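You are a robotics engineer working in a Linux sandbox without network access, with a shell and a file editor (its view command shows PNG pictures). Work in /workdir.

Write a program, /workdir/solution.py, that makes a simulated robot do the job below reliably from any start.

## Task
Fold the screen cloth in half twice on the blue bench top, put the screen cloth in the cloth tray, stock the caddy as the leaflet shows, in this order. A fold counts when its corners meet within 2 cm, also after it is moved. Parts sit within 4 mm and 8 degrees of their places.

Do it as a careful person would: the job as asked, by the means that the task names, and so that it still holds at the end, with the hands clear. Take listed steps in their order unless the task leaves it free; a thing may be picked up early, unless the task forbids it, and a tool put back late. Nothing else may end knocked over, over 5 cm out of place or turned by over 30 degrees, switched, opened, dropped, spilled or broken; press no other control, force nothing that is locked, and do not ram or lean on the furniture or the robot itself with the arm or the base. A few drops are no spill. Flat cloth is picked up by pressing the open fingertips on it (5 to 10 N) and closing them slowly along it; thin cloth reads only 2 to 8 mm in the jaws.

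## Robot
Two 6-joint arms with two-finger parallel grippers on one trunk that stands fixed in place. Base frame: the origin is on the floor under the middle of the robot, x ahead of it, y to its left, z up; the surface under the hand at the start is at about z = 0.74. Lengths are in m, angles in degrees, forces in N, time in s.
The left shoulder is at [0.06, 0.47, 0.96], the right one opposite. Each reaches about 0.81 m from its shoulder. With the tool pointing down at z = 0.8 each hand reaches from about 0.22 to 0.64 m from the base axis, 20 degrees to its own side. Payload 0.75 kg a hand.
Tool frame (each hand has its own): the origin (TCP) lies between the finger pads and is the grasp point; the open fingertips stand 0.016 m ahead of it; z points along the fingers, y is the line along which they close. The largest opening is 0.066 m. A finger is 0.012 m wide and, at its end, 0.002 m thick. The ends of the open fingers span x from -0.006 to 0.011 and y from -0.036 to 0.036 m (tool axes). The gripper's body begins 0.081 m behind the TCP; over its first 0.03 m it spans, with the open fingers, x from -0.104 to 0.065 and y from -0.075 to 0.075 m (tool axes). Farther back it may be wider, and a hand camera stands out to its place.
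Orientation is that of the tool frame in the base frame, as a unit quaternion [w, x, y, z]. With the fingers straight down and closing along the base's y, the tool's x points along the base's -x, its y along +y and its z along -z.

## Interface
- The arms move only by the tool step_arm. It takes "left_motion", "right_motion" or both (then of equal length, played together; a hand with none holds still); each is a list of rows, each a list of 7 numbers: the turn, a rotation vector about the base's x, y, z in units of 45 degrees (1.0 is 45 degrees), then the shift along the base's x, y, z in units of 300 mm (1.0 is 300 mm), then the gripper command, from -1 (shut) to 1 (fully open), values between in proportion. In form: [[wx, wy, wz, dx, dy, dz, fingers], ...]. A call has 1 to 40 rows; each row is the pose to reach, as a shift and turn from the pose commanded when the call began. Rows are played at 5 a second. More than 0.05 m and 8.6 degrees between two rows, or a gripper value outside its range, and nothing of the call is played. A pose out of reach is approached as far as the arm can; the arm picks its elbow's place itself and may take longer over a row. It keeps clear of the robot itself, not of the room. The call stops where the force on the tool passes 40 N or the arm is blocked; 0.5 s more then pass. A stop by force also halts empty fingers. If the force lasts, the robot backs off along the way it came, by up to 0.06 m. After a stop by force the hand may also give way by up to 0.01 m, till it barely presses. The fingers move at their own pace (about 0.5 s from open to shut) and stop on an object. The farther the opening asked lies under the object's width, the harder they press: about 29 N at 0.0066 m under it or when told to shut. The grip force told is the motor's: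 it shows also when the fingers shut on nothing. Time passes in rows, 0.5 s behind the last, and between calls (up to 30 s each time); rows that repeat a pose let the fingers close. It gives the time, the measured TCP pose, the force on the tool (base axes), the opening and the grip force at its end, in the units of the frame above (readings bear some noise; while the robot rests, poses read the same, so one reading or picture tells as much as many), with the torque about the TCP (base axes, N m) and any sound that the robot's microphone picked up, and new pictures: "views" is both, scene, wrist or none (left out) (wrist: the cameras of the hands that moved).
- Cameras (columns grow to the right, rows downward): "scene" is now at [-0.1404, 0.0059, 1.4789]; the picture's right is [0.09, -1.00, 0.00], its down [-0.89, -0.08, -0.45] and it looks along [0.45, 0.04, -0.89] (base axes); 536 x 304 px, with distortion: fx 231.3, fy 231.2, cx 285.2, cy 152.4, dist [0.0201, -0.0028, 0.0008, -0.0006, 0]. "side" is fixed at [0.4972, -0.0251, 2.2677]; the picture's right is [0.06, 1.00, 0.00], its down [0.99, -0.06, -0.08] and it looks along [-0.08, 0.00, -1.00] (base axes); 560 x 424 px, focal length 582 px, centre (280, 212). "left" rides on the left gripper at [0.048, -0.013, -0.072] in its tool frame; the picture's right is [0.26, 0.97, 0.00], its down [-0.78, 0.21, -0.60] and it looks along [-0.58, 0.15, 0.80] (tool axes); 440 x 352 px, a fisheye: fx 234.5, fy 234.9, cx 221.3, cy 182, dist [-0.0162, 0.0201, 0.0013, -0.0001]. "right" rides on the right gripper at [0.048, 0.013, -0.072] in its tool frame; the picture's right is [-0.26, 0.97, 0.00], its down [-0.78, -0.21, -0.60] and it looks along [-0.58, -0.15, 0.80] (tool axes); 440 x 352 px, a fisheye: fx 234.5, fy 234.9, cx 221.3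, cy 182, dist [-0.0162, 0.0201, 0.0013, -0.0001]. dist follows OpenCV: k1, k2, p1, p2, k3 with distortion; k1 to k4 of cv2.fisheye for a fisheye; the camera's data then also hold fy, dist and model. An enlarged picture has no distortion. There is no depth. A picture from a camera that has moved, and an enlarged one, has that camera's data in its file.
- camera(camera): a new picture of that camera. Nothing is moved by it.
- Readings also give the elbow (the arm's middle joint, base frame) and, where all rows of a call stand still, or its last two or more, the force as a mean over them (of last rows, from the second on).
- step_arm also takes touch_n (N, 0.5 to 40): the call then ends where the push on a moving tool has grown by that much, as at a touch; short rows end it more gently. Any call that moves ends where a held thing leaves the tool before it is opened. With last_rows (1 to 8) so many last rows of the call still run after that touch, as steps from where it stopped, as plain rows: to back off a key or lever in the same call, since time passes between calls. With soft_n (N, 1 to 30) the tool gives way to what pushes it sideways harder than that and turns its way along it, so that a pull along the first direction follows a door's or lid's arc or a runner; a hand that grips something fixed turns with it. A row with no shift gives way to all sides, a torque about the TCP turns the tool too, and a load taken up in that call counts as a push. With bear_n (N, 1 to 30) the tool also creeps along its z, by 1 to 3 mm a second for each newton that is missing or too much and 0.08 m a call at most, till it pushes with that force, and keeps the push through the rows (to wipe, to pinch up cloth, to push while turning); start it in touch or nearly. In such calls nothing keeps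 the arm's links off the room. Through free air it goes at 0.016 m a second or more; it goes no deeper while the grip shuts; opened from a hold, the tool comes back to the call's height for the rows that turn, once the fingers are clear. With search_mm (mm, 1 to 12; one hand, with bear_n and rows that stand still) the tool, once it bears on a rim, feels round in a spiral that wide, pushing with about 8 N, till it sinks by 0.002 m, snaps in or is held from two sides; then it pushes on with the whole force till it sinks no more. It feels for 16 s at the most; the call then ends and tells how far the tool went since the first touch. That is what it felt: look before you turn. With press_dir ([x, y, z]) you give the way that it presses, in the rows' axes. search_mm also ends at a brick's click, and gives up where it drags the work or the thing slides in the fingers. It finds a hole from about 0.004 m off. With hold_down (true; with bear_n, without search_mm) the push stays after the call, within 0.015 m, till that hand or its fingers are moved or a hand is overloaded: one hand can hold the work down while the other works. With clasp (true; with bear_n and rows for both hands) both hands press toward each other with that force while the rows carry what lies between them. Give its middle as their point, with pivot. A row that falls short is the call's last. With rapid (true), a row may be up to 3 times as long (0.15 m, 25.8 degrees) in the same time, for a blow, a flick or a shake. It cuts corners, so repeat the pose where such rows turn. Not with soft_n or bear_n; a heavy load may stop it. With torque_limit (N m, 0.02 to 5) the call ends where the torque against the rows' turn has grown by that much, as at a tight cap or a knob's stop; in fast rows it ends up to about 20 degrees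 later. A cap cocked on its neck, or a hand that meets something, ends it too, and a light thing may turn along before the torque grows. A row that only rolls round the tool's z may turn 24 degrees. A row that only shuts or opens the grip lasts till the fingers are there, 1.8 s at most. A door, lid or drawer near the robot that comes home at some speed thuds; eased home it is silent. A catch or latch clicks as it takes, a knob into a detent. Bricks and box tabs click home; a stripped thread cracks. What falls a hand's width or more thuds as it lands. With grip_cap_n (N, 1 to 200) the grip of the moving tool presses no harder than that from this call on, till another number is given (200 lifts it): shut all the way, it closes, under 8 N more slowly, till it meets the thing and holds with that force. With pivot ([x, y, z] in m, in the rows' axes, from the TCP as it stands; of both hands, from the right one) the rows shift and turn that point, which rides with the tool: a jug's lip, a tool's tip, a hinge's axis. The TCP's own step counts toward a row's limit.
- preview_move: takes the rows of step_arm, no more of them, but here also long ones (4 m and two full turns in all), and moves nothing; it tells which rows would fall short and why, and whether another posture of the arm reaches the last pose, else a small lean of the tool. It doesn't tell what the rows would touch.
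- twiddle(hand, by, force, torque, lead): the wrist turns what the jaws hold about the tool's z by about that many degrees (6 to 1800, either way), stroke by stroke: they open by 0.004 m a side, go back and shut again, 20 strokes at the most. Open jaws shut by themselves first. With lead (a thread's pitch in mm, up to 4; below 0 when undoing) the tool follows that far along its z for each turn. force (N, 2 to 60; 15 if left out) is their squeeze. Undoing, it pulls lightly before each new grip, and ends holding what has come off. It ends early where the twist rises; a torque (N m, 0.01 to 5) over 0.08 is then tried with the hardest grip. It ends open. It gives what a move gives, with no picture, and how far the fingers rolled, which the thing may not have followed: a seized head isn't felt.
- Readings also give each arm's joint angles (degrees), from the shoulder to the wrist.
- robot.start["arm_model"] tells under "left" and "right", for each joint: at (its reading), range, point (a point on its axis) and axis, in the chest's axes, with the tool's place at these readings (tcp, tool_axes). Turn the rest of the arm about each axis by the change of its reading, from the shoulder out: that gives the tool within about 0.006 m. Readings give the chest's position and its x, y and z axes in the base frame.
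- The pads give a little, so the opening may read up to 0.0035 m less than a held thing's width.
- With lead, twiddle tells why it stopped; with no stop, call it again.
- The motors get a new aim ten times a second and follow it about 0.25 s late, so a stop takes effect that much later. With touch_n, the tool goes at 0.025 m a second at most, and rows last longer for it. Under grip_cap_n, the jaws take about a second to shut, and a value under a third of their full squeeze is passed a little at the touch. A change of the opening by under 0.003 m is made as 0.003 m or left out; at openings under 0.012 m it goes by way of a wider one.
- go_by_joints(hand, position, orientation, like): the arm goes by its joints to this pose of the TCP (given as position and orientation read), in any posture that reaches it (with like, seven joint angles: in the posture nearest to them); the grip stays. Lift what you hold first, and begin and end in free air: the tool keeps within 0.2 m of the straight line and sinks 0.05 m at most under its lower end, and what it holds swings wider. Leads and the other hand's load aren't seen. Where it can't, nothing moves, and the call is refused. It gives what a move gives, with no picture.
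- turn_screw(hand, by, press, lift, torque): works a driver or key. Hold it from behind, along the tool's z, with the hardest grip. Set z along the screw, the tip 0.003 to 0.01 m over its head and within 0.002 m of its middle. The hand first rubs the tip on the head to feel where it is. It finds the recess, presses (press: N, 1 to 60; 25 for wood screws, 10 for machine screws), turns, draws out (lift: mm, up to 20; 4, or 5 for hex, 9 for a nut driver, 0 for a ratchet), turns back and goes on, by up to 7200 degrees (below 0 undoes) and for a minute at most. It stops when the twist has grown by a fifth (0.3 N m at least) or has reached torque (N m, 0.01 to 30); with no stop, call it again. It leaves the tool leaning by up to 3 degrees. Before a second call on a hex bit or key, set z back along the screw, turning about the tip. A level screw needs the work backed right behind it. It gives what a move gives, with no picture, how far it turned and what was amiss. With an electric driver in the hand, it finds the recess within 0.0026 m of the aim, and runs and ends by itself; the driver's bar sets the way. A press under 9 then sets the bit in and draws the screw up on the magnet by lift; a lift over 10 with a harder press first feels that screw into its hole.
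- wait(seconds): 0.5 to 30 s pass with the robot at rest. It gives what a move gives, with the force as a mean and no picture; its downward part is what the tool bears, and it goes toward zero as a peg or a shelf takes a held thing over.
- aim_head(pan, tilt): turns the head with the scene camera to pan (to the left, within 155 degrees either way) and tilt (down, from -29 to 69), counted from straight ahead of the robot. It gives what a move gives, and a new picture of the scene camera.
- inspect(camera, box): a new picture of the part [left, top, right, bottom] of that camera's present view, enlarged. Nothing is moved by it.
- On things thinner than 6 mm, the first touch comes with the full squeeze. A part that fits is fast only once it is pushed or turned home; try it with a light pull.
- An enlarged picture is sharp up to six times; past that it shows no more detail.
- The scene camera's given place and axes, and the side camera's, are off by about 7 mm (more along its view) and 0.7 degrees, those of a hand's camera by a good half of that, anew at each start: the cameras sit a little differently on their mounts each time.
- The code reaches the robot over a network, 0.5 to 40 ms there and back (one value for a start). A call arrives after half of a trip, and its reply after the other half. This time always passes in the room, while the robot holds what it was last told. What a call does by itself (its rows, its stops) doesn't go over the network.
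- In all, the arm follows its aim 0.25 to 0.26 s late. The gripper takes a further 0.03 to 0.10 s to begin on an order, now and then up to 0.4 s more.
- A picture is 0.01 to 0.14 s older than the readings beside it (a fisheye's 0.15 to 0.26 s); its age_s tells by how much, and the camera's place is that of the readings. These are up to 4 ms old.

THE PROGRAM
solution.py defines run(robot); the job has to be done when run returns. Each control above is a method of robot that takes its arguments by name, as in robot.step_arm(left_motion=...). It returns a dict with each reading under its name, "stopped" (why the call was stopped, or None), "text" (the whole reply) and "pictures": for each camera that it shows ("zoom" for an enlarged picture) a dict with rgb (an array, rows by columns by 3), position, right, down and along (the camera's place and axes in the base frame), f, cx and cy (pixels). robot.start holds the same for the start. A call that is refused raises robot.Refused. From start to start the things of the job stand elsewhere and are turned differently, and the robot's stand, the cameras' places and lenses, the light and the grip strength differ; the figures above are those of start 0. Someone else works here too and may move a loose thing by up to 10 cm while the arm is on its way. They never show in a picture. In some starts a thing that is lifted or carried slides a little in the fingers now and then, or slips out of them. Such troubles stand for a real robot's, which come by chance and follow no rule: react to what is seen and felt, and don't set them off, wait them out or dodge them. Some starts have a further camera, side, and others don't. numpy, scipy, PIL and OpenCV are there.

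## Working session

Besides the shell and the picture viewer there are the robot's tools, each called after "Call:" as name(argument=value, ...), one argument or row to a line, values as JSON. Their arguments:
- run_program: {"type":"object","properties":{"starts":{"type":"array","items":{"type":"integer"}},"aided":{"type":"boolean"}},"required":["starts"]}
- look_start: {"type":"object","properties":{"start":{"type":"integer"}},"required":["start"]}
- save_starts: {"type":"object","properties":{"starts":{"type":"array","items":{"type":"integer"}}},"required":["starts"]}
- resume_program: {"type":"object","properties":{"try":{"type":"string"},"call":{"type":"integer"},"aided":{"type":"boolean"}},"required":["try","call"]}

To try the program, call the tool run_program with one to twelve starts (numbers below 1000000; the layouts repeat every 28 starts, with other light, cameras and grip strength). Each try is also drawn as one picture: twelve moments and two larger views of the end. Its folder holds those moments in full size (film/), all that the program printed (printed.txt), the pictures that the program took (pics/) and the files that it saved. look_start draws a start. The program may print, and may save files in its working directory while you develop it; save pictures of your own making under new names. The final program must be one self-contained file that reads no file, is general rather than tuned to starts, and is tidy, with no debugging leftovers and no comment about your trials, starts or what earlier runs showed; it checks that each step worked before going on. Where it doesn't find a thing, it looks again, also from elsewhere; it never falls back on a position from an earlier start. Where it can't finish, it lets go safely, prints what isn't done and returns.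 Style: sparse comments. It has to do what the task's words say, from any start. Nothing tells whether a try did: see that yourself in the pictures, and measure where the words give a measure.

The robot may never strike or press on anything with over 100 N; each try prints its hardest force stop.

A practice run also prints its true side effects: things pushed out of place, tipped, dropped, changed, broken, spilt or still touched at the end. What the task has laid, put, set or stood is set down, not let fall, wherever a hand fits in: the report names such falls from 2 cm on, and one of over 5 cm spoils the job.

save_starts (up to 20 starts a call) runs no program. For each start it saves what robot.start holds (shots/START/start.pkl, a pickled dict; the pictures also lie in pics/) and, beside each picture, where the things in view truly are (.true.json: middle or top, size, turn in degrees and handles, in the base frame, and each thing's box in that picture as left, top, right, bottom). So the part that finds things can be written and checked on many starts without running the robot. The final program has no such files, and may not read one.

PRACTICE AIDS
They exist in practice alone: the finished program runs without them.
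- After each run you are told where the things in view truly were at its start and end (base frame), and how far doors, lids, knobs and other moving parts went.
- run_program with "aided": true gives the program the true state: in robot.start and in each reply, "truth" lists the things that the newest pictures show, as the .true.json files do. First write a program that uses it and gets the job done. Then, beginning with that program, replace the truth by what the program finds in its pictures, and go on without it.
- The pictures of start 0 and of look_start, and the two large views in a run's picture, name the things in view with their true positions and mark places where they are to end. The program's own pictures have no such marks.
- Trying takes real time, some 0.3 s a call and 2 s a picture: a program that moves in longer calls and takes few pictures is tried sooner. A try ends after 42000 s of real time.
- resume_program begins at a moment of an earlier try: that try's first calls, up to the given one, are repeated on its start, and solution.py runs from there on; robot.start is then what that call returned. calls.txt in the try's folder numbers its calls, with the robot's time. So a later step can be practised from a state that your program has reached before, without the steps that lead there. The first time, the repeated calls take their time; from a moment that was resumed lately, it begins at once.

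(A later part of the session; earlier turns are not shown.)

```bash
cd /workdir && cat src/c_things.py src/c_room.py src/c_see.py
```

```text
# Log red over green, log blue over green, log brightness over the bench's; then their spreads.
SHADES = {"bench": (-0.43, 0.34, -0.1, 0.11, 0.1, 0.45), "black": (0.0, 0.03, -0.9, 0.08, 0.08, 0.33),
          "grey": (-0.04, 0.06, -0.35, 0.08, 0.08, 0.45), "white": (-0.02, 0.0, 0.25, 0.08, 0.07, 0.42),
          "teal": (-1.05, 0.05, -0.2, 0.3, 0.1, 0.6), "green": (-0.76, -0.42, -0.4, 0.2, 0.2, 0.6),
          "orange": (0.6, -0.85, 0.1, 0.13, 0.25, 0.6), "pink": (0.38, 0.18, 0.1, 0.13, 0.09, 0.55),
          "purple": (0.32, 0.7, -0.2, 0.17, 0.17, 0.6), "red": (0.95, 0.1, -0.1, 0.25, 0.14, 0.6)}
CADDY_TOP = BENCH + 0.0288
RING = 0.0045


def unhidden(view):
    """The pixels that neither the robot's plate nor the fingers cover."""
    grid = np.stack(np.meshgrid(*[np.arange(4, n + 4, 8) for n in view.size]), -1)
    behind = view.ground(grid, TRUNK.top)[..., 0] if view.p[2] > TRUNK.top else np.ones(grid.shape[:2])
    mask = (cv2.resize(behind, None, fx=8, fy=8)[:view.size[1], :view.size[0]] > TRUNK.half[0] + 0.005).astype(np.uint8)
    if view.owner != "scene":
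        p, R = view.tool
        for side in (-1, 1):
            points = finger_points(side, view.gap)
            for level in np.arange(TIP, -0.04, -0.0113):
                pixels = view.pixel(p + points[np.abs(points[:, 2] - level + 0.006) < 0.008] @ R.T)
                cv2.fillConvexPoly(mask, cv2.convexHull(np.clip(pixels, -4000, 4000).astype(np.int32)), 0)
    return grown(mask, -2).astype(np.float32)


def likeness(view, shade):
    """How well each pixel shows a shade, from 0 to 1; "any" tells which pixels count."""
    if not view.likeness:
        r, g, b = np.moveaxis(np.log(blur(view.rgb, 0.6) + 12), -1, 0)
        seen = np.stack([r - g, b - g, np.maximum(np.maximum(r, g), b)], -1)
        bench = (np.abs(seen[..., :2] - SHADES["bench"][:2]) < 0.13).all(-1)
        seen[..., 2] -= np.median(seen[bench, 2]) if bench.mean() > 0.03 else np.log(135)
        view.likeness["any"] = unhidden(view)
        for name, s in SHADES.items():
            far = (((seen - s[:3]) / s[3:]) ** 2).sum(-1)
            view.likeness[name] = np.exp(-far ** 1.5 / 6).astype(np.float32) * view.likeness["any"]
    return view.likeness[shade]


def facing(eye, axis):
    """Axes of a round thing: toward the eye, sideways, along it."""
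    side = unit(np.cross(axis, eye))
    return np.stack([np.cross(side, axis), side, np.broadcast_to(axis, side.shape)], -2)


class Part:
    """A round thing: its hole in the caddy, where it is held, and its outline as height, radius, shade; all in mm."""

    def __init__(self, name, hole, hold, *outline):
        self.name, self.hole, self.hold, self.shade = name, np.array(hole) / 1000, hold / 1000, outline[0][2]
        self.levels, self.radii = np.array([point[:2] for point in outline]).T / 1000
        self.shades = [point[2] for point in outline]
        self.height, self.radius = self.levels[-1], self.radii[0]
        self.ring = self.radius + 0.0015 + RING / 2
        self.bands = []
        for k in range(1, len(outline)):
            if k == 1 or self.shades[k] != self.shades[k - 1]:
                self.bands.append((self.shades[k], []))
            (r0, r1), (z0, z1) = self.radii[k - 1:k + 1], self.levels[k - 1:k + 1]
            count = int(np.hypot(r1 - r0, z1 - z0) / 0.014) + 1
            for share in (np.arange(count) + 0.5) / count:
                r, z = r0 + (r1 - r0) * share, z0 + (z1 - z0) * share
                for c, s in toward(np.array([-52, 0, 52] + [130, -130] * int(r1 == 0))):
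                    self.bands[-1][1].append((r * c, r * s, z, (z1 - z0) * c * r / count, (r0 - r1) * r / count))
        for side in (-1, 1):
            self.bands.append(("bench", [(0, side * (self.radius + 0.005), z, 1e-4, 5e-5) for z in np.linspace(0.1, 0.9, 4) * self.height]))
        self.bands.append(("bench", [(self.radius + 0.006, 0, 0, 1e-4, 1e-4), (-max(self.radii[-2], 0.01) - 0.006, 0, self.height, 1e-4, 1e-4)]))

    def width(self, z):
        return 2 * np.interp(z, self.levels, self.radii)

    def evidence(self, views, feet, axis=UP):
        """How well the pictures bear out that the part is there, from 0 to 1; every band has to fit."""
        eyes = [unit(view.p - feet - axis * self.height / 2) for view in views]
        frames = [facing(eye, axis) for eye in eyes]
        total = weights = 0
        for shade, marks in self.bands:
            marks, fit, seen, area = np.array(marks), 0, 0, 1e-9
            for view, eye, frame in zip(views, eyes, frames):
                pixels = view.pixel(feet[..., None, :] + marks[:, :3] @ frame)
                shown = np.maximum((frame[..., ::2, :] * eye[..., None, :]).sum(-1) @ marks[:, 3:].T, 0)
                fit = fit + (sample(likeness(view, shade), pixels) * shown).sum(-1)
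                seen = seen + (sample(likeness(view, "any"), pixels) * shown).sum(-1)
                area = area + shown.sum(-1)
            least = 0.25 if shade == "bench" else 0.04
            total = total + np.sqrt(area) * np.log(least + (1 - least) * (fit + 0.02 * area) / (seen + 0.1 * area))
            weights = weights + np.sqrt(area)
        return np.exp(total / weights)

    def edges(self, eye, foot, axis):
        """The visible edges: points from the foot, ways out of the shade and along the edge, and the shades."""
        frame = facing(eye - foot, axis)
        ahead, _, above = frame @ (eye - foot)
        found = []
        for k in range(1, len(self.levels)):
            (r0, r1), (z0, z1), shade = self.radii[k - 1:k + 1], self.levels[k - 1:k + 1], self.shades[k]
            if z1 - z0 > 0.005:
                for z in np.arange(z0 + 0.002, z1, 0.004):
                    r = self.width(z) / 2
                    c = (r + (r1 - r0) / (z1 - z0) * (above - z)) / ahead
                    for s in np.array([-1, 1]) * np.sqrt(1 - c * c) if abs(c) < 0.8 else ():
                        found.append((shade, [r * c, r * s, z], [c, s, 0], [(r1 - r0) * c, (r1 - r0) * s, z1 - z0]))
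            if k == 1 or shade != self.shades[k - 1]:
                for c, s in toward(np.linspace(-60, 60, 21 if k == 1 else 9)):
                    if c * ahead > r0 + 0.004:
                        found.append((shade, [r0 * c, r0 * s, z0], [0, 0, -1] if z1 > z0 else [c, s, 0], [-s, c, 0]))
            if r1 == 0 and r0 > 0.005:
                found += [(shade, [r0 * c, r0 * s, z0], [c, s, 0], [-s, c, 0]) for c, s in toward(np.linspace(100, 260, 13))]
        shades, *vectors = map(np.array, zip(*found))
        return *(v @ frame for v in vectors), shades

    def solids(self, xy):
        """The standing part as a stack of cylinders."""
        steps = [k for k in range(len(self.levels) - 1) if self.radii[k] > self.radii[k + 1:].max() + 0.0015]
        return [Solid(xy, BENCH + (self.levels[k] + self.levels[k + 1]) / 2, radius=self.radii[k:].max()) for k in steps]


# In the leaflet's order.
PARTS = [
    Part("screen spray", (-28.9, 31), 66, (0, 16, "teal"), (43, 16, "teal"), (66, 16, "white"), (78.5, 16, "teal"),
         (81.5, 11, "teal"), (93, 11, "white"), (93, 7, "white"), (108, 7, "white"), (108, 0, "white")),
    Part("solvent bottle", (-88.2, 31), 58, (0, 19, "white"), (38.5, 19, "white"), (61, 19, "black"), (69, 19, "white"),
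         (80, 10, "white"), (92.5, 10, "black"), (92.5, 5, "black"), (106, 2, "black"), (106, 0, "black")),
    Part("air blower", (86.65, 31), 46, (0, 22, "orange"), (42, 22, "orange"), (55, 18.5, "orange"), (64, 13, "orange"),
         (69, 7.5, "orange"), (108, 2, "black"), (108, 0, "black")),
    Part("finger cot tube", (25.4, 31), 58, (0, 14.5, "grey"), (32, 14.5, "grey"), (54.6, 14.5, "white"), (60, 14.5, "grey"),
         (70, 15, "black"), (70, 0, "black")),
    Part("sticker tub", (86.65, -34.5), 50, (0, 17.5, "pink"), (49.4, 17.5, "pink"), (58, 18, "white"), (58, 0, "white")),
    Part("inspection torch", (25.4, -34.5), 78, (0, 11.5, "purple"), (64.5, 11.5, "purple"), (72, 14, "purple"), (84, 14, "black"),
         (84, 11, "black"), (84, 0, "white")),
    Part("lens brush", (-28.9, -34.5), 47, (0, 10.5, "red"), (49.6, 10.5, "red"), (52, 7.5, "red"), (62, 6.5, "any"),
         (80, 9, "black"), (80, 0, "black")),
    Part("swab tube", (-88.2, -34.5), 72, (0, 13, "green"), (41, 13, "green"), (64, 13, "white"), (74, 13, "green"),
         (86, 13.5, "white"), (86, 0, "white"))]


def climb(score, start, steps, rounds=3):
    """The best place near a start, by grids that get finer."""
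    grid = np.stack(np.meshgrid(*[np.arange(-2, 3)] * len(steps)), -1).reshape(-1, len(steps))
    for k in range(rounds):
        places = start + grid * steps / 2 ** k
        scores = score(places)
        start = places[scores.argmax()]
    return start, scores.max()


def find_standing(part, views, low, high, taken=()):
    """The likeliest place of a standing part between two corners, and how sure that is."""
    def score(xy):
        return part.evidence(views, at(xy, BENCH)) * np.all([norm(xy - other) > 0.022 for other in taken], axis=0)
    places = block([*low, 0], [*high, 0], 0.005)[:, :2]
    best = places[np.argsort(-score(places))[:5]]
    return max((climb(score, xy, [0.003] * 2) for xy in best), key=lambda found: found[1])


def fit_edges(view, place, freedoms, outs, alongs, shades, reaches):
    """Moves a model, place(change), till its edges lie on the picture's; a change of 1 is a likely one."""
    change, tones = np.zeros(freedoms), np.log(blur(view.rgb, 0.8) + 30)
    for reach in reaches:
        points = place(change)
        pixels, scale = view.pixel(points), view.f[0] / norm(points - view.p).mean()
        normals = left_of(unit(view.pixel(points + 0.001 * unit(alongs)) - pixels))
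        normals *= np.sign((normals * (view.pixel(points + 0.001 * outs) - pixels)).sum(1))[:, None]
        steps, half = np.arange(-reach * scale - 0.5, reach * scale + 0.6, 0.25), max(1.5, 0.0008 * scale)
        line = pixels[:, None] + normals[:, None] * steps[:, None]

        def drop(image, by):
            return sample(image, line - by * normals[:, None]) - sample(image, line + by * normals[:, None])
        fits = sum(drop(likeness(view, shade), half) * (shades == shade)[:, None] for shade in set(shades))
        response = np.sqrt(np.maximum(fits, 0)) * norm(drop(tones, 0.7)) * (sample(likeness(view, "any"), line + half * normals[:, None]) > 0.9)
        best = response.argmax(1)
        good = (fits[np.arange(len(best)), best] > 0.15) & (response.max(1) > 0.03) & (best > 0) & (best < len(steps) - 1)
        found, noise = line[np.arange(len(best)), best], max(0.4, 0.15 * reach * scale)

        def miss(x):
            d = ((view.pixel(place(x)) - found) * normals).sum(1)[good] / noise
            return np.r_[0.5 * np.sign(d) * np.sqrt(np.log1p(d * d)), x]
        change = least_squares(miss, change, method="lm").x
    return change, good & (np.abs(((view.pixel(place(change)) - found) * normals).sum(1)) < 2 * noise)


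def fit_part(part, view, foot, axis, ways, turns, reaches):
    """The part's foot and axis by its edges, and the share of them found; it may shift along ways and turn about its hold."""
    points, outs, alongs, shades = part.edges(view.p, foot, axis)
    ways, turns, hold = np.reshape(ways, (-1, 3)), np.reshape(turns, (-1, 3)), axis * part.hold

    def place(change, points=points):
        return foot + hold + change[:len(ways)] @ ways + (points - hold) @ turn(change[len(ways):] @ turns).T
    change, found = fit_edges(view, place, len(ways) + len(turns), outs, alongs, shades, reaches)
    foot, top = place(change, np.array([[0, 0, 0], axis]))
    return foot, top - foot, found.mean()


def fit_caddy(view, caddy, reaches):
    """The middles of the holes by the edges of their rings, and the share of each ring found."""
    holes = at(caddy[:2] + spun([part.hole for part in PARTS], caddy[2]), CADDY_TOP)
    ways, middle = at(toward(np.arange(0, 360, 15)), 0), holes.mean(0)
    rows = [(hole + way * (part.ring + side * RING / 2), side * way, np.cross(UP, way), part.shade)
            for hole, part in zip(holes, PARTS) for way in ways for side in (-1, 1)]
    points, outs, alongs, shades = map(np.array, zip(*rows))

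    def place(change, points=points):
        return middle + change[:3] * [0.006, 0.006, 0.003] + (points - middle) @ turn(change[3:] * np.radians([0.8, 0.8, 3])).T
    change, found = fit_edges(view, place, 6, outs, alongs, shades, reaches)
    return place(change, holes), found.reshape(len(PARTS), -1).mean(1)


def plan_view(image, view, low, high, z, step):
    """A picture redrawn on a level, rows along x and columns along y."""
    xy = np.stack(np.meshgrid(*[np.arange(a, b, step) for a, b in zip(low, high)], indexing="ij"), -1)
    return sample(image, view.pixel(at(xy, z))), xy


def find_caddy(views, low, high, step=0.002):
    """The caddy's middle and angle by its coloured rings, and how sure that is."""
    offsets = np.arange(-17, 18) * step
    distance, rings = np.hypot(*np.meshgrid(offsets, offsets)), []
    for part in PARTS:
        plans, xy = zip(*[plan_view(likeness(view, part.shade), view, low, high, CADDY_TOP, step) for view in views])
        on, off = np.abs(distance - part.ring) < 0.002, np.abs(np.abs(distance - part.ring) - 0.006) < 0.002
        rings.append(blur(np.maximum(cv2.filter2D(np.mean(plans, axis=0), -1, on / on.sum() - off / off.sum()), 0), 0.8))

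    def score(places):
        return np.mean([sample(ring, ((places[:, :2] + spun(part.hole, places[:, 2]) - low) / step)[:, ::-1])
                        for part, ring in zip(PARTS, rings)], axis=0)
    angles = np.arange(0, 360, 1.5)
    places = np.vstack([np.c_[xy[0].reshape(-1, 2)[ring.argmax()] - spun(part.hole, angles), angles] for part, ring in zip(PARTS, rings)])
    return climb(score, places[score(places).argmax()], [0.002, 0.002, 1.0], 4)
def block(low, high, step=0.016):
    sides = [np.linspace(a, b, int(np.ceil((b - a) / step)) + 1) for a, b in zip(low, high)]
    return np.stack(np.meshgrid(*sides), -1).reshape(-1, 3)


FINGER = np.array([[TIP, 0.006, 0.002], [-0.007, 0.013, 0.012], [-0.027, 0.020, 0.022], [-0.037, 0.024, 0.026],
                   [-0.050, 0.030, 0.028], [-0.075, 0.022, 0.028]])
BODY = {hand: np.vstack([block([-0.022, -0.077, -0.074], [0.022, 0.077, -0.074]),
                         block([-0.037, -0.077, -0.094], [0.033, 0.077, -0.094]),
                         block([0.041, y - 0.014, -0.097], [0.069, y + 0.014, -0.069], 0.028),
                         block([-0.115, -0.022, -0.14], [-0.06, 0.022, -0.097], 0.028),
                         *[at(0.037 * toward(np.arange(0, 360, 45)), z) for z in (-0.12, -0.15, -0.18)]])
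        for hand, y in zip(HANDS, (-0.016, 0.016))}


def finger_points(side, gap):
    levels = np.arange(TIP, -0.076, -0.0113)
    wide, thick = (np.interp(-levels, -FINGER[:, 0], FINGER[:, k]) for k in (1, 2))
    return np.vstack([np.c_[PAD_X + x * wide, side * (gap / 2 + y * thick), levels]
                      for x, y in ((-1, 0.2), (-1, 1), (0, 1), (1, 1), (1, 0.2))])


def hand_points(hand, gap):
    """Points on the hand's outside, in its tool frame."""
    return np.vstack([finger_points(-1, gap), finger_points(1, gap), BODY[hand]])


class Solid:
    """An upright box with rounded corners; without sides it is a cylinder."""

    def __init__(self, centre, top, sides=(0, 0), radius=0.0, angle=0.0):
        self.centre, self.top, self.angle = np.array(centre[:2], float), top, angle
        self.half, self.radius = np.array(sides) / 2, radius

    def distance(self, points):
        out = np.abs(spun(points[..., :2] - self.centre, -self.angle)) - self.half
        beside = norm(np.maximum(out, 0)) + np.minimum(out.max(-1), 0) - self.radius
        above = points[..., 2] - self.top
        return np.hypot(np.maximum(beside, 0), np.maximum(above, 0)) + np.minimum(np.maximum(beside, above), 0)


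TRUNK = Solid((0, 0), 0.84, (0.36, 1.4))


def clearance(points, solids):
    return min([0.1] + [solid.distance(points).min() for solid in solids])


def swept(hand, poses, gap):
    points = hand_points(hand, gap)
    return np.vstack([points @ axes(pose).T + pose[:3] for pose in poses])


FINGER_RIM = np.array([[0.0108, 0.0068, 0.005], [0.0082, 0.0005, TIP], [-0.0023, 0.0, TIP], [-0.0062, 0.001, 0.005]])


def find_tips(views):
    """The outer corners of the two open fingertips: tool points and their pixels."""
    view = views[-1]
    (p, R), (c, C) = view.read_tool, view.given
    light = blur(np.log(np.max([v.rgb.max(2) for v in views], axis=0) + 20), 0.7)
    shifts = np.stack(np.meshgrid(*[np.arange(-24, 24.1, 0.5)] * 2), -1).reshape(-1, 2)
    tips, pixels = [], []
    for side in (-1, 1):
        rim = (FINGER_RIM + [0, view.gap / 2, 0]) * [1, side, 1]
        rim_pixels = view.centre + view.f * view.bend((p + rim @ R.T - c) @ C)
        score = 0
        for a, b in zip(rim_pixels[:-1], rim_pixels[1:]):
            out = left_of(unit(b - a)) * -np.sign(cross2(b - a, rim_pixels.mean(0) - a))
            line = np.linspace(a, b, 10)[1:-1] + shifts[:, None]
            score = score + np.minimum(sample(light, line + 1.2 * out) - sample(light, line - 1.2 * out), 0.8).mean(1)
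        if score.max() < 0.8:
            return None
        tips.append(rim[1])
        pixels.append(rim_pixels[1] + shifts[score.argmax()])
    return np.array(tips), np.array(pixels)


def yellow(rgb):
    r, g, b = np.moveaxis(rgb, -1, 0)
    return (g - b > 0.2 * g + 12) & (g > 0.64 * r) & (g < 1.08 * r) & (r > 0.42 * np.percentile(r, 97))


def blue(rgb):
    r, g, b = np.moveaxis(rgb, -1, 0)
    return (b - r > 0.3 * b + 6) & (b > 1.1 * g) & (g > 1.1 * r)


def largest(mask):
    count, labels, stats, _ = cv2.connectedComponentsWithStats(mask.astype(np.uint8))
    return labels == 1 + stats[1:, cv2.CC_STAT_AREA].argmax() if count > 1 else np.zeros_like(mask, bool)


def cloth_rim(view, mask=None):
    """Pixels where the cloth borders on the bench, and their outward directions."""
    rgb = blur(view.rgb, 0.8)
    mask = yellow(rgb) if mask is None else mask
    contours = cv2.findContours(mask.astype(np.uint8), cv2.RETR_EXTERNAL, cv2.CHAIN_APPROX_NONE)[0]
    if not contours:
        return np.zeros((0, 2)), np.zeros((0, 2))
    least = max(map(cv2.contourArea, contours)) / 12
    rims = [gaussian_filter1d(c[:, 0].astype(float), 1.5, axis=0, mode="wrap") for c in contours if cv2.contourArea(c) >= least]
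    rim = np.vstack(rims)
    out = left_of(unit(np.vstack([np.roll(r, -3, 0) - np.roll(r, 3, 0) for r in rims])))
    steps = np.arange(-4, 4.1, 0.25)
    across = sample(rgb[..., 0] - rgb[..., 2], rim[:, None] + out[:, None] * steps[:, None])
    inner, outer = across[:, :4].mean(1, keepdims=True), across[:, -4:].mean(1, keepdims=True)
    share = np.clip((across - outer) / np.maximum(inner - outer, 1), 0, 1).mean(1)
    good = (sample(blue(rgb).astype(np.float32), rim + 4 * out) > 0.9) & view.shows(rim, 6)
    return (rim + out * (8.25 * share - 4.125)[:, None])[good], out[good]


def rim_on_bench(view, pixels, out):
    points = view.ground(pixels, CLOTH_Z)
    along = unit(view.ground(pixels + left_of(out), CLOTH_Z) - points)
    normals = left_of(along)
    return points, normals * np.sign((normals * (view.ground(pixels + out, CLOTH_Z) - points)).sum(1))[:, None]


def match_rim(rig, view, scene):
    """Ties a hand camera to the scene camera by the cloth's rim; False if they do not agree."""
    calibration = rig.calibration
    scene_pixels, scene_out = cloth_rim(scene)
    pixels, out = cloth_rim(view)
    if min(len(pixels), len(scene_pixels)) < 60:
        return False
    known, known_normals = rim_on_bench(calibration.place(scene), scene_pixels, scene_out)
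    keep = np.linspace(0, len(pixels) - 1, 60).astype(int)
    pixels, out = pixels[keep], out[keep]
    tree = cKDTree(np.c_[known, 0.04 * known_normals])
    before = calibration.x.copy(), list(calibration.terms)
    for reach, spread in ((0.06, 0.02), (0.025, 0.008), (0.012, 0.003)):
        points, normals = rim_on_bench(calibration.place(view), pixels, out)
        distance, nearest = tree.query(np.c_[points, 0.04 * normals])
        good = distance < reach
        if good.sum() < 20:
            calibration.x, calibration.terms = before
            return False
        calibration.terms = list(before[1])
        calibration.add_shared(view, pixels[good], scene, scene_pixels[nearest[good]], CLOTH_Z, spread,
                               known_normals[nearest[good]])
        calibration.solve(2)
    calibration.place(scene)
    return True


def quad_corners(points, normals):
    """Corners, anticlockwise, of the four-sided rim; None if a side is missing."""
    if len(points) < 40:
        return None
    angle = np.degrees(np.angle(np.exp(4j * np.radians(bearing(normals))).sum())) / 4
    sides = []
    for out in toward(angle + np.array([0, 90, 180, 270])):
        side = points[normals @ out > 0.85]
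        if len(side) < 8:
            return None
        sides.append((out, side[np.abs(side @ out - np.median(side @ out)) < 0.02]))
    corners = []
    for pair in zip(sides, sides[1:] + sides[:1]):
        corner = sum(out * np.median(side @ out) for out, side in pair)
        for _ in range(2):
            lines = []
            for out, side in pair:
                if len(side) < 5:
                    return None
                far = norm(side - corner)
                near = side[far < max(0.07, 2.5 * far.min())].astype(np.float32)
                dx, dy, x, y = cv2.fitLine(near if len(near) > 4 else side.astype(np.float32), cv2.DIST_L1, 0, 1e-4, 1e-3)[:, 0]
                lines.append(([-dy, dx], dx * y - dy * x))
            corner = np.linalg.lstsq(*map(np.array, zip(*lines)), rcond=None)[0]
        corners.append(corner)
    return np.array(corners, float)
```

```bash
cd /workdir && cat runs/045_start0/log.txt | cut -c1-220; head -c 3000 runs/045_start0/calls.txt
```

```text
right [True, True, True, True]
N --- screen spray [60.1  0. ] 18.35
N stand screen spray [-1.4  1.   1.7] 0.66 0.63
N down [ 1.4  1.   2.9  0.1  0.8 -0.3] 0.80
N gap 0.03 16.80
N over [-0.9 -2.3 89.2] [ 1.1 -0.5 63.1] [1.3 0.4] 0.51 [5 9 9 7 9 9 9 9] -0.86
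N over [-0.   1.3 26.8] [ 1.7 -0.4 62. ] [ 0.2 -0. ] 0.55 [3 9 9 9 9 9 9 4] -0.42
N over [-4.1  1.1  6.7] [ 4.6  0.6 62.4] [2.6 0.2] 0.35 [2 8 9 9 9 9 8 3] -0.22
N over [-6.1 -0.4 -0.6] [ 8.9 -0.4 61.6] [6.6 2.3] 0.36 [3 9 9 9 9 9 6 3] 0.03
N in [4.9 0.7 3.3] [20.6, 6.0, 3.2]
N seat [11.3  1.5 -4.4] [18.2, 3.6, 16.2]
N seated [  6.8   0.8 -13.7] 0.09
T screen spray [44. 13.] 125 0.731
N --- solvent bottle [5.2 0. ] 74.61
N stand solvent bottle [-1.   2.3  1.1] 0.67 0.58
N down [4.7 0.  1.3 0.1 0.3 0. ] 0.76
N gap 0.04 16.00
N over [-1.8  5.6 80.9] [-0.9 -1.4 56.8] [2.  0.6] 0.57 [6 6 3 9 0 0 5 9] -0.99
N over [-5.1  0.6 20.4] [-0.8 -1.4 56.4] [1.1 0.4] 0.54 [6 4 2 9 0 0 3 7] -0.60
N over [-5.   0.2  1.2] [-1. -2. 57.] [1.4 0.4] 0.53 [6 3 1 7 0 0 2 7] -0.23
N over [-6.4  0.7 -1. ] [ 1.5 -0.6 56.4] [3.3 2.7] 0.54 [4 3 0 6 0 0 1 7] -0.43
N in [1.3 3.8 3. ] [17.1, 10.7, 3.2]
N seat [ 2.3 13.9 -9.3] [7.7, 10.8, 18.1]
N seated [  1.1   6.1 -18.4] 0.13
T solvent bottle [ 3. 21.] 29 0.748
N --- air blower [41.8  0. ] 6.43
N stand air blower [-2.4  1.4 -0.6] 0.60 0.61
N down [ 1.1  1.3  4.1  0.2  0.1 -0.1] 0.69
N gap 0.04 14.60
N over [ 2.4  3.8 92. ] [ 0.8  1.5 45. ] [ 2.9 -0.7] 0.31 [7 5 5 4 9 5 1 0] -1.26
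N over [-5.6 -0.8 27. ] [ 4.2  0.2 45. ] [3.4 0.4] 0.45 [6 3 2 5 9 2 0 0] -1.25
N over [ 1.5 -4.9 10.4] [ 0.6 -2.2 46.8] [-1.1  1.9] 0.35 [7 1 3 4 7 0 0 0] -0.59
N over [-5.6 -1.2 -1.2] [ 2.2 -3.2 45.9] [0.9 0.4] 0.38 [7 0 1 5 7 1 0 0] 0.04
N in [ 1.1 -1.   2.3] [-17.3, -2.3, 5.2]
N seat [  2.8   1.5 -16.1] [5.0, -0.6, 8.7]
N seated [  2.7   3.5 -22.6] 0.29
T air blower [-2.  3.] 0 0.745
N --- finger cot tube [31.6 -5. ] -47.10
N stand finger cot tube [-1.8  0.  -1.3] 0.77 0.56
N down [ 3.6  0.4  4.2  0.1  0.2 -0. ] 0.66
N gap 0.03 14.10
N over [ 0.2 -1.  91.3] [-4.2  1.1 52.4] [1.2 1. ] 0.41 [5 2 0 3 5 9 9 0] -0.34
N over [-3.   0.2 22.4] [-4.2  1.5 52. ] [0.9 0.2] 0.40 [3 0 0 4 2 9 9 0] -0.13
N over [-3.9  0.1  1.7] [-4.3  1.5 52.2] [ 0.9 -0.1] 0.45 [3 0 0 2 2 9 9 0] 0.54
N over [-5.6  2.2 -0.9] [ 0.  -0.9 51.6] [ 5.9 -2.4] 0.39 [2 0 0 3 2 8 8 0] 0.51
N in [-0.2 -1.1 -7.5] [19.5, 3.8, -3.5]
N seat [  0.7  -0.5 -16.4] [-1.1, -1.7, 9.4]
N seated [  0.8  -1.6 -22.8] 0.34
T finger cot tube [0. 2.] 0 0.745
N --- sticker tub [41.5  0. ] 5.28
N stand sticker tub [-0.9 -0.4  2.2] 0.68 0.52
N down [ 0.6  1.5  0.1  0.3 -0.1 -0.1] 0.77
N gap 0.03 13.90
N over [-0.5 -0.5 85.4] [ 0.5  0.3 49.1] [ 0.7 -0.3] 0.58 [7 6 0 3 5 9 9 8] 0.36
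N over [-5.2 -0.1 27.3] [ 3.8 -0.  48. ] [3.1 0.2] 0.48 [3 5 0 0 2 9 9 7] 0.68
N over [-3.8  2.9 10.3] [ 4.9  2.2 47. ] [ 2.1 -1.7] 0.41 [3 3 0 0 4 9 9 2] 0.03
N over [-5.2 -1.3 -3.4] [ 6.7 -0.3 46.2] [2.1 1.7] 0.41 [4 0 0 0 4 7 9 0] 0.24
N in [-2.4 -1.2 -4.5] [14.1, 2.8, -3.4]
N seat [ -1.1  -1.1 -14.3] [-3.7, -2.3, 15.2]
N seated [  2.   -0.7 -22.8] 0.45
T sticker tub [ 2. -0.] 0 0.745
N --- inspection torch [10.9  0. ] 12.44
N stand inspection torch [-0.   1.3  0.1] 0.48 0.39
N down [ 4.3 -0.4  3.3 -0.4  0.6  0.1] 0.48
N gap 0.02 14.50
N over [ 0.9  0.9 89.6] [-2.  -1.  72.8] [0.2 0.4] 0.57 [4 4 1 0 5 7 9 9] 0.14
N over [-4.6 -0.4 24. ] [ 0.5 -0.5 72.3] [1.1 0.6] 0.36 [0 2 0 0 5 3 9 9] 0.01
N over [-4.1 -1.2  3.4] [ 0.2 -0.8 72.5] [1. 1.] 0.37 [0 1 0 0 4 3 9 9] 0.38
N over [-6.7  1.2  1.5] [10.5 -0.3 70.2] [7.3 1.5] 0.41 [0 2 0 0 5 3 9 9] 0.32
N in [4.  1.8 6.8] [15.1, 4.5, 5.4]
STOP call 138 stopped in row 3 (right hand): it sank and bears again, or is held from two sides; the commanded pose is now the measured one
N search [-2.2 -0.9  0. ]
N seat [ 7.7  2.  -6.3] [-4.9, -2.2, 12.0]
N seated [  1.1   0.9 -13.8] 0.14
SHORT call 141 ch, approached as far as the arm can: row 1 (row 1: the arm can't take that pose from this posture; short by 0.0 m and 3.0 degrees)
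T inspection torch [19.  9.] 40 0.754
N --- lens brush [46.5  0. ] 68.84
N stand lens brush [-1.3  2.  -2.6] 0.80 0.64
N down [-0.3 -1.8  0.8  0.2 -0.6 -0.2] 0.64
N gap 0.02 14.30
N over [-0.6  0.  95.6] [ 5.  -1.3 42.6] [ 1.  -0.6] 0.49 [6 0 3 2 5 3 9 5] -0.43
N over [-0.8 -1.2 29.3] [ 6.  -1.4 41. ] [0.6 0.9] 0.40 [2 0 4 2 4 3 5 0] -0.17
N over [-5.  -5.4  9.6] [10.5 -2.8 41.7] [1.6 4.2] 0.25 [0 0 3 1 3 3 4 0] -0.03
N over [2.1 3.9 1.3] [ 5.4 -1.4 42.6] [-0.9 -3.7] 0.38 [1 1 3 1 2 3 6 0] 0.21
N in [-1.1 -0.8 -3.2] [-12.7, -5.1, 2.6]
N seat [ -0.8   0.3 -16. ] [-2.7, -0.8, 15.0]
N seated [  0.6   2.4 -23.7] 0.30
T lens brush [-1.  1.] 0 0.745
N --- swab tube [11.1  0. ] 25.72
N stand swab tube [-1.7  1.4  3.1] 0.55 0.49
N down [-1.2  0.1  0.6  0.3 -0.5  0.1] 0.51
N gap 0.02 14.60
N over [-2.4  0.5 93.1] [ 2.2 -0.6 69.8] [-0.3 -0.3] 0.50 [4 0 2 3 6 3 3 6] -0.56
N over [-5.2  0.2 30.2] [ 6.5 -0.2 70. ] [3.  0.7] 0.36 [0 0 1 2 6 4 5 3] -1.19
N over [1.6 0.2 9.1] [ 2.5 -0.2 69.3] [-2.6 -0.8] 0.48 [0 0 1 2 7 4 5 4] -0.55
N over [-5.9  2.8  1.4] [ 6.1  0.8 69.5] [ 2.8 -0.2] 0.35 [0 0 1 2 7 4 4 3] -0.91
N in [5.3 3.6 4.2] [10.6, 4.3, 13.0]
STOP call 181 stopped in row 3 (right hand): it sank and bears again, or is held from two sides; the commanded pose is now the measured one
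N search [ 11.4   9.8 -10.2]
N seat [ 7.4  4.1 -7.3] [17.2, 9.4, 2.9]
N seated [  7.7   4.5 -13.5] 0.11
T swab tube [ 30. -31.] 90 0.765
1 3.4 s step_arm
2 4.6 s aim_head
3 4.6 s inspect
4 9.4 s step_arm
5 9.4 s camera
6 11.6 s step_arm
7 11.6 s camera
8 15.5 s step_arm
9 15.6 s camera
10 17.5 s step_arm
11 17.5 s camera
12 22.7 s step_arm
13 22.7 s camera
14 22.7 s inspect
15 25.5 s step_arm
16 25.5 s camera
17 31.1 s step_arm
18 31.1 s camera
19 33.0 s step_arm
20 34.1 s step_arm
21 34.1 s camera
22 36.6 s step_arm
23 40.1 s step_arm
24 40.1 s camera
25 42.0 s step_arm
26 42.1 s camera
27 43.4 s step_arm
28 43.4 s camera
29 44.7 s step_arm
30 44.7 s camera
31 46.0 s step_arm
32 46.0 s camera
33 47.6 s step_arm
34 47.6 s camera
35 49.1 s step_arm
36 51.4 s step_arm
37 51.4 s camera
38 54.7 s step_arm
39 54.8 s camera
40 57.0 s step_arm
41 58.6 s step_arm
42 58.6 s camera
43 61.0 s step_arm
44 65.6 s step_arm
45 65.6 s camera
46 67.3 s step_arm
47 67.3 s camera
48 68.6 s step_arm
49 68.6 s camera
50 69.9 s step_arm
51 70.0 s camera
52 71.3 s step_arm
53 71.3 s camera
54 72.8 s step_arm
55 72.9 s camera
56 74.4 s step_arm
57 76.6 s step_arm
58 76.6 s camera
59 79.3 s step_arm
60 79.3 s camera
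61 81.8 s step_arm
62 83.1 s step_arm
63 83.2 s camera
64 85.6 s step_arm
65 89.7 s step_arm
66 89.8 s camera
67 91.7 s step_arm
68 91.7 s camera
69 93.0 s step_arm
70 93.0 s camera
71 94.3 s step_arm
72 94.3 s camera
73 95.6 s step_arm
74 95.7 s camera
75 97.2 s step_arm
76 97.2 s camera
77 99.1 s step_arm
78 101.3 s step_arm
79 101.3 s camera
80 104.5 s step_arm
81 104.5 s camera
82 106.8 s step_arm
83 108.3 s step_arm
84 108.3 s camera
85 110.6 s step_arm
86 115.5 s step_arm
87 115.5 s camera
88 117.4 s step_arm
89 117.5 s camera
90 118.7 s step_arm
91 118.8 s camera
92 120.1 s step_arm
93 120.1 s camera
94 121.4 s step_arm
95 121.4 s camera
96 122.6 s step_arm
97 122.6 s camera
98 125.1 s step_arm
99 127.3 s step_arm
100 127.3 s camera
101 132.1 s step_arm
102 132.1 s camera
103 134.3 s step_arm
104 135.7 s step_arm
105 135.7 s camera
106 138.2 s step_arm
107 142.2 s step_arm
108 142.2 s camera
109 144.1 s step_arm
110 144.1 s camera
111 145.4 s step_arm
112 145.4 s camera
113 146.7 s step_arm
114 146.7 s camera
115 148.0 s step_arm
116 148.1 s camera
117 149.4 s step_arm
118 149.4 s camera
119 152.0 s step_arm
120 154.1 s step_arm
121 154.1 s camera
122 157.6 s step_arm
123 157.6 s camera
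124 159.6 s step_arm
125 161.0 s step_arm
126 161.0 s camera
127 163.4 s step_arm
128 167.4 s step_arm
129 167.4 s camera
130 169.3 s step_arm
131 169.3 s camera
132 170.6 s step_arm
133 170.6 s camera
134 172.4 s step_arm
135 172.4 s camera
136 173.9 s step_arm
137 174.0 s camera
138 182.7 s step_arm
139 184.3 s step_arm
140 184.3 s camera
141 186.0 s step_arm
142 187.8 s step_arm
143 187.8 s camera
144 191.2 s step_arm
145 191.3 s camera
146 193.7 s step_arm
147 195.0 s step_arm
148 195.1 s camera
149 197.3 s step_arm
150 200.8 s step_arm
151 200.9 s camera
152 202.8 s step_arm
153 202.8 s camera
154 204.1 s step_arm
155 204.1 s camera
156 205.4 s step_arm
157 205.5 s camera
158 207.0 s step_arm
159 20
```

```bash
cd /workdir && ls runs/045_start0 | head -30; ls runs/045_start0 | wc -l
```

```text
calls.txt
film
film.png
k_p0_01.pkl
k_p0_02.pkl
k_p0_03.pkl
k_p0_04.pkl
k_p0_05.pkl
k_p0_06.pkl
k_p0_07.pkl
k_p0_08.pkl
k_p0_09.pkl
k_p1_01.pkl
k_p1_02.pkl
k_p1_03.pkl
k_p1_04.pkl
k_p1_05.pkl
k_p1_06.pkl
k_p1_07.pkl
k_p1_08.pkl
k_p1_09.pkl
k_p2_01.pkl
k_p2_02.pkl
k_p2_03.pkl
k_p2_04.pkl
k_p2_05.pkl
k_p2_06.pkl
k_p2_07.pkl
k_p2_08.pkl
k_p2_09.pkl
151
```

```bash
cd /workdir && ls -t exp | head -5; ls runs | grep 044; ls runs/044_*/ | head -20; cat exp/$(ls -t exp | grep '^e' | sed -n 2p) | head -40; head -40 runs/$(ls runs | grep 044 | head -1)/log.txt
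```

```text
com5.py
e37.py
dbg.py
e36.py
com3.py
044_start0
044_start29
044_start8
runs/044_start0/:
calls.txt
d.pkl
film
film.png
log.txt
pics
printed.txt
solution.py

runs/044_start29/:
calls.txt
d.pkl
film
film.png
log.txt
pics
printed.txt
solution.py

def run(robot):
    rig=Rig(Spy(robot)); prep_right(rig); T=rig.robot.T; arm=rig.arms['right']
    rig.scene(); v=rig.zoom(at([[0.17,0.05],[0.17,-0.62],[0.7,0.05],[0.7,-0.62]],0.78))
    rig.move({'right':np.array([0.27,-0.3,1.0,0,-5,0])},rest=3,pace=0.04); W=[v,rig.wrist('right')]
    caddy,_=find_caddy(W,np.array([0.25,-0.66]),[0.76,0.14]); P={}
    for p in PARTS: P[p]=find_standing(p,W,[0.17,-0.66],[0.7,0.1])[0]
    for i,p in enumerate(PARTS):
        TAG[0]='p%d'%i; CNT[0]=0
        S=[TRUNK,Solid(caddy[:2],CADDY_TOP,(.24,.125),0,caddy[2])]+[x for q in PARTS if q is not p for x in q.solids(P[q])]
        hole=caddy[:2]+spun(p.hole,caddy[2]); a,b,m=plan_move(arm,p,at(P[p],BENCH),at(hole,HOLE_FLOOR),S); note('---',p.name,a[3:5],b[3])
        held=pick(rig,p,at(P[p],BENCH),a)
        if held is None: continue
        caddy=insert(rig,p,held,caddy,b); P[p]=hole; rig.wrist('right')
        t=T[p.name]; C=T['cleaning caddy']; log('T',p.name,((t['centre'][:2]-spun(p.hole,C['yaw'])-C['centre'][:2])*1000).round(),t['tilt'],t['foot_top_z'][0])
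    rig.move(PARK,pace=0.04)
```

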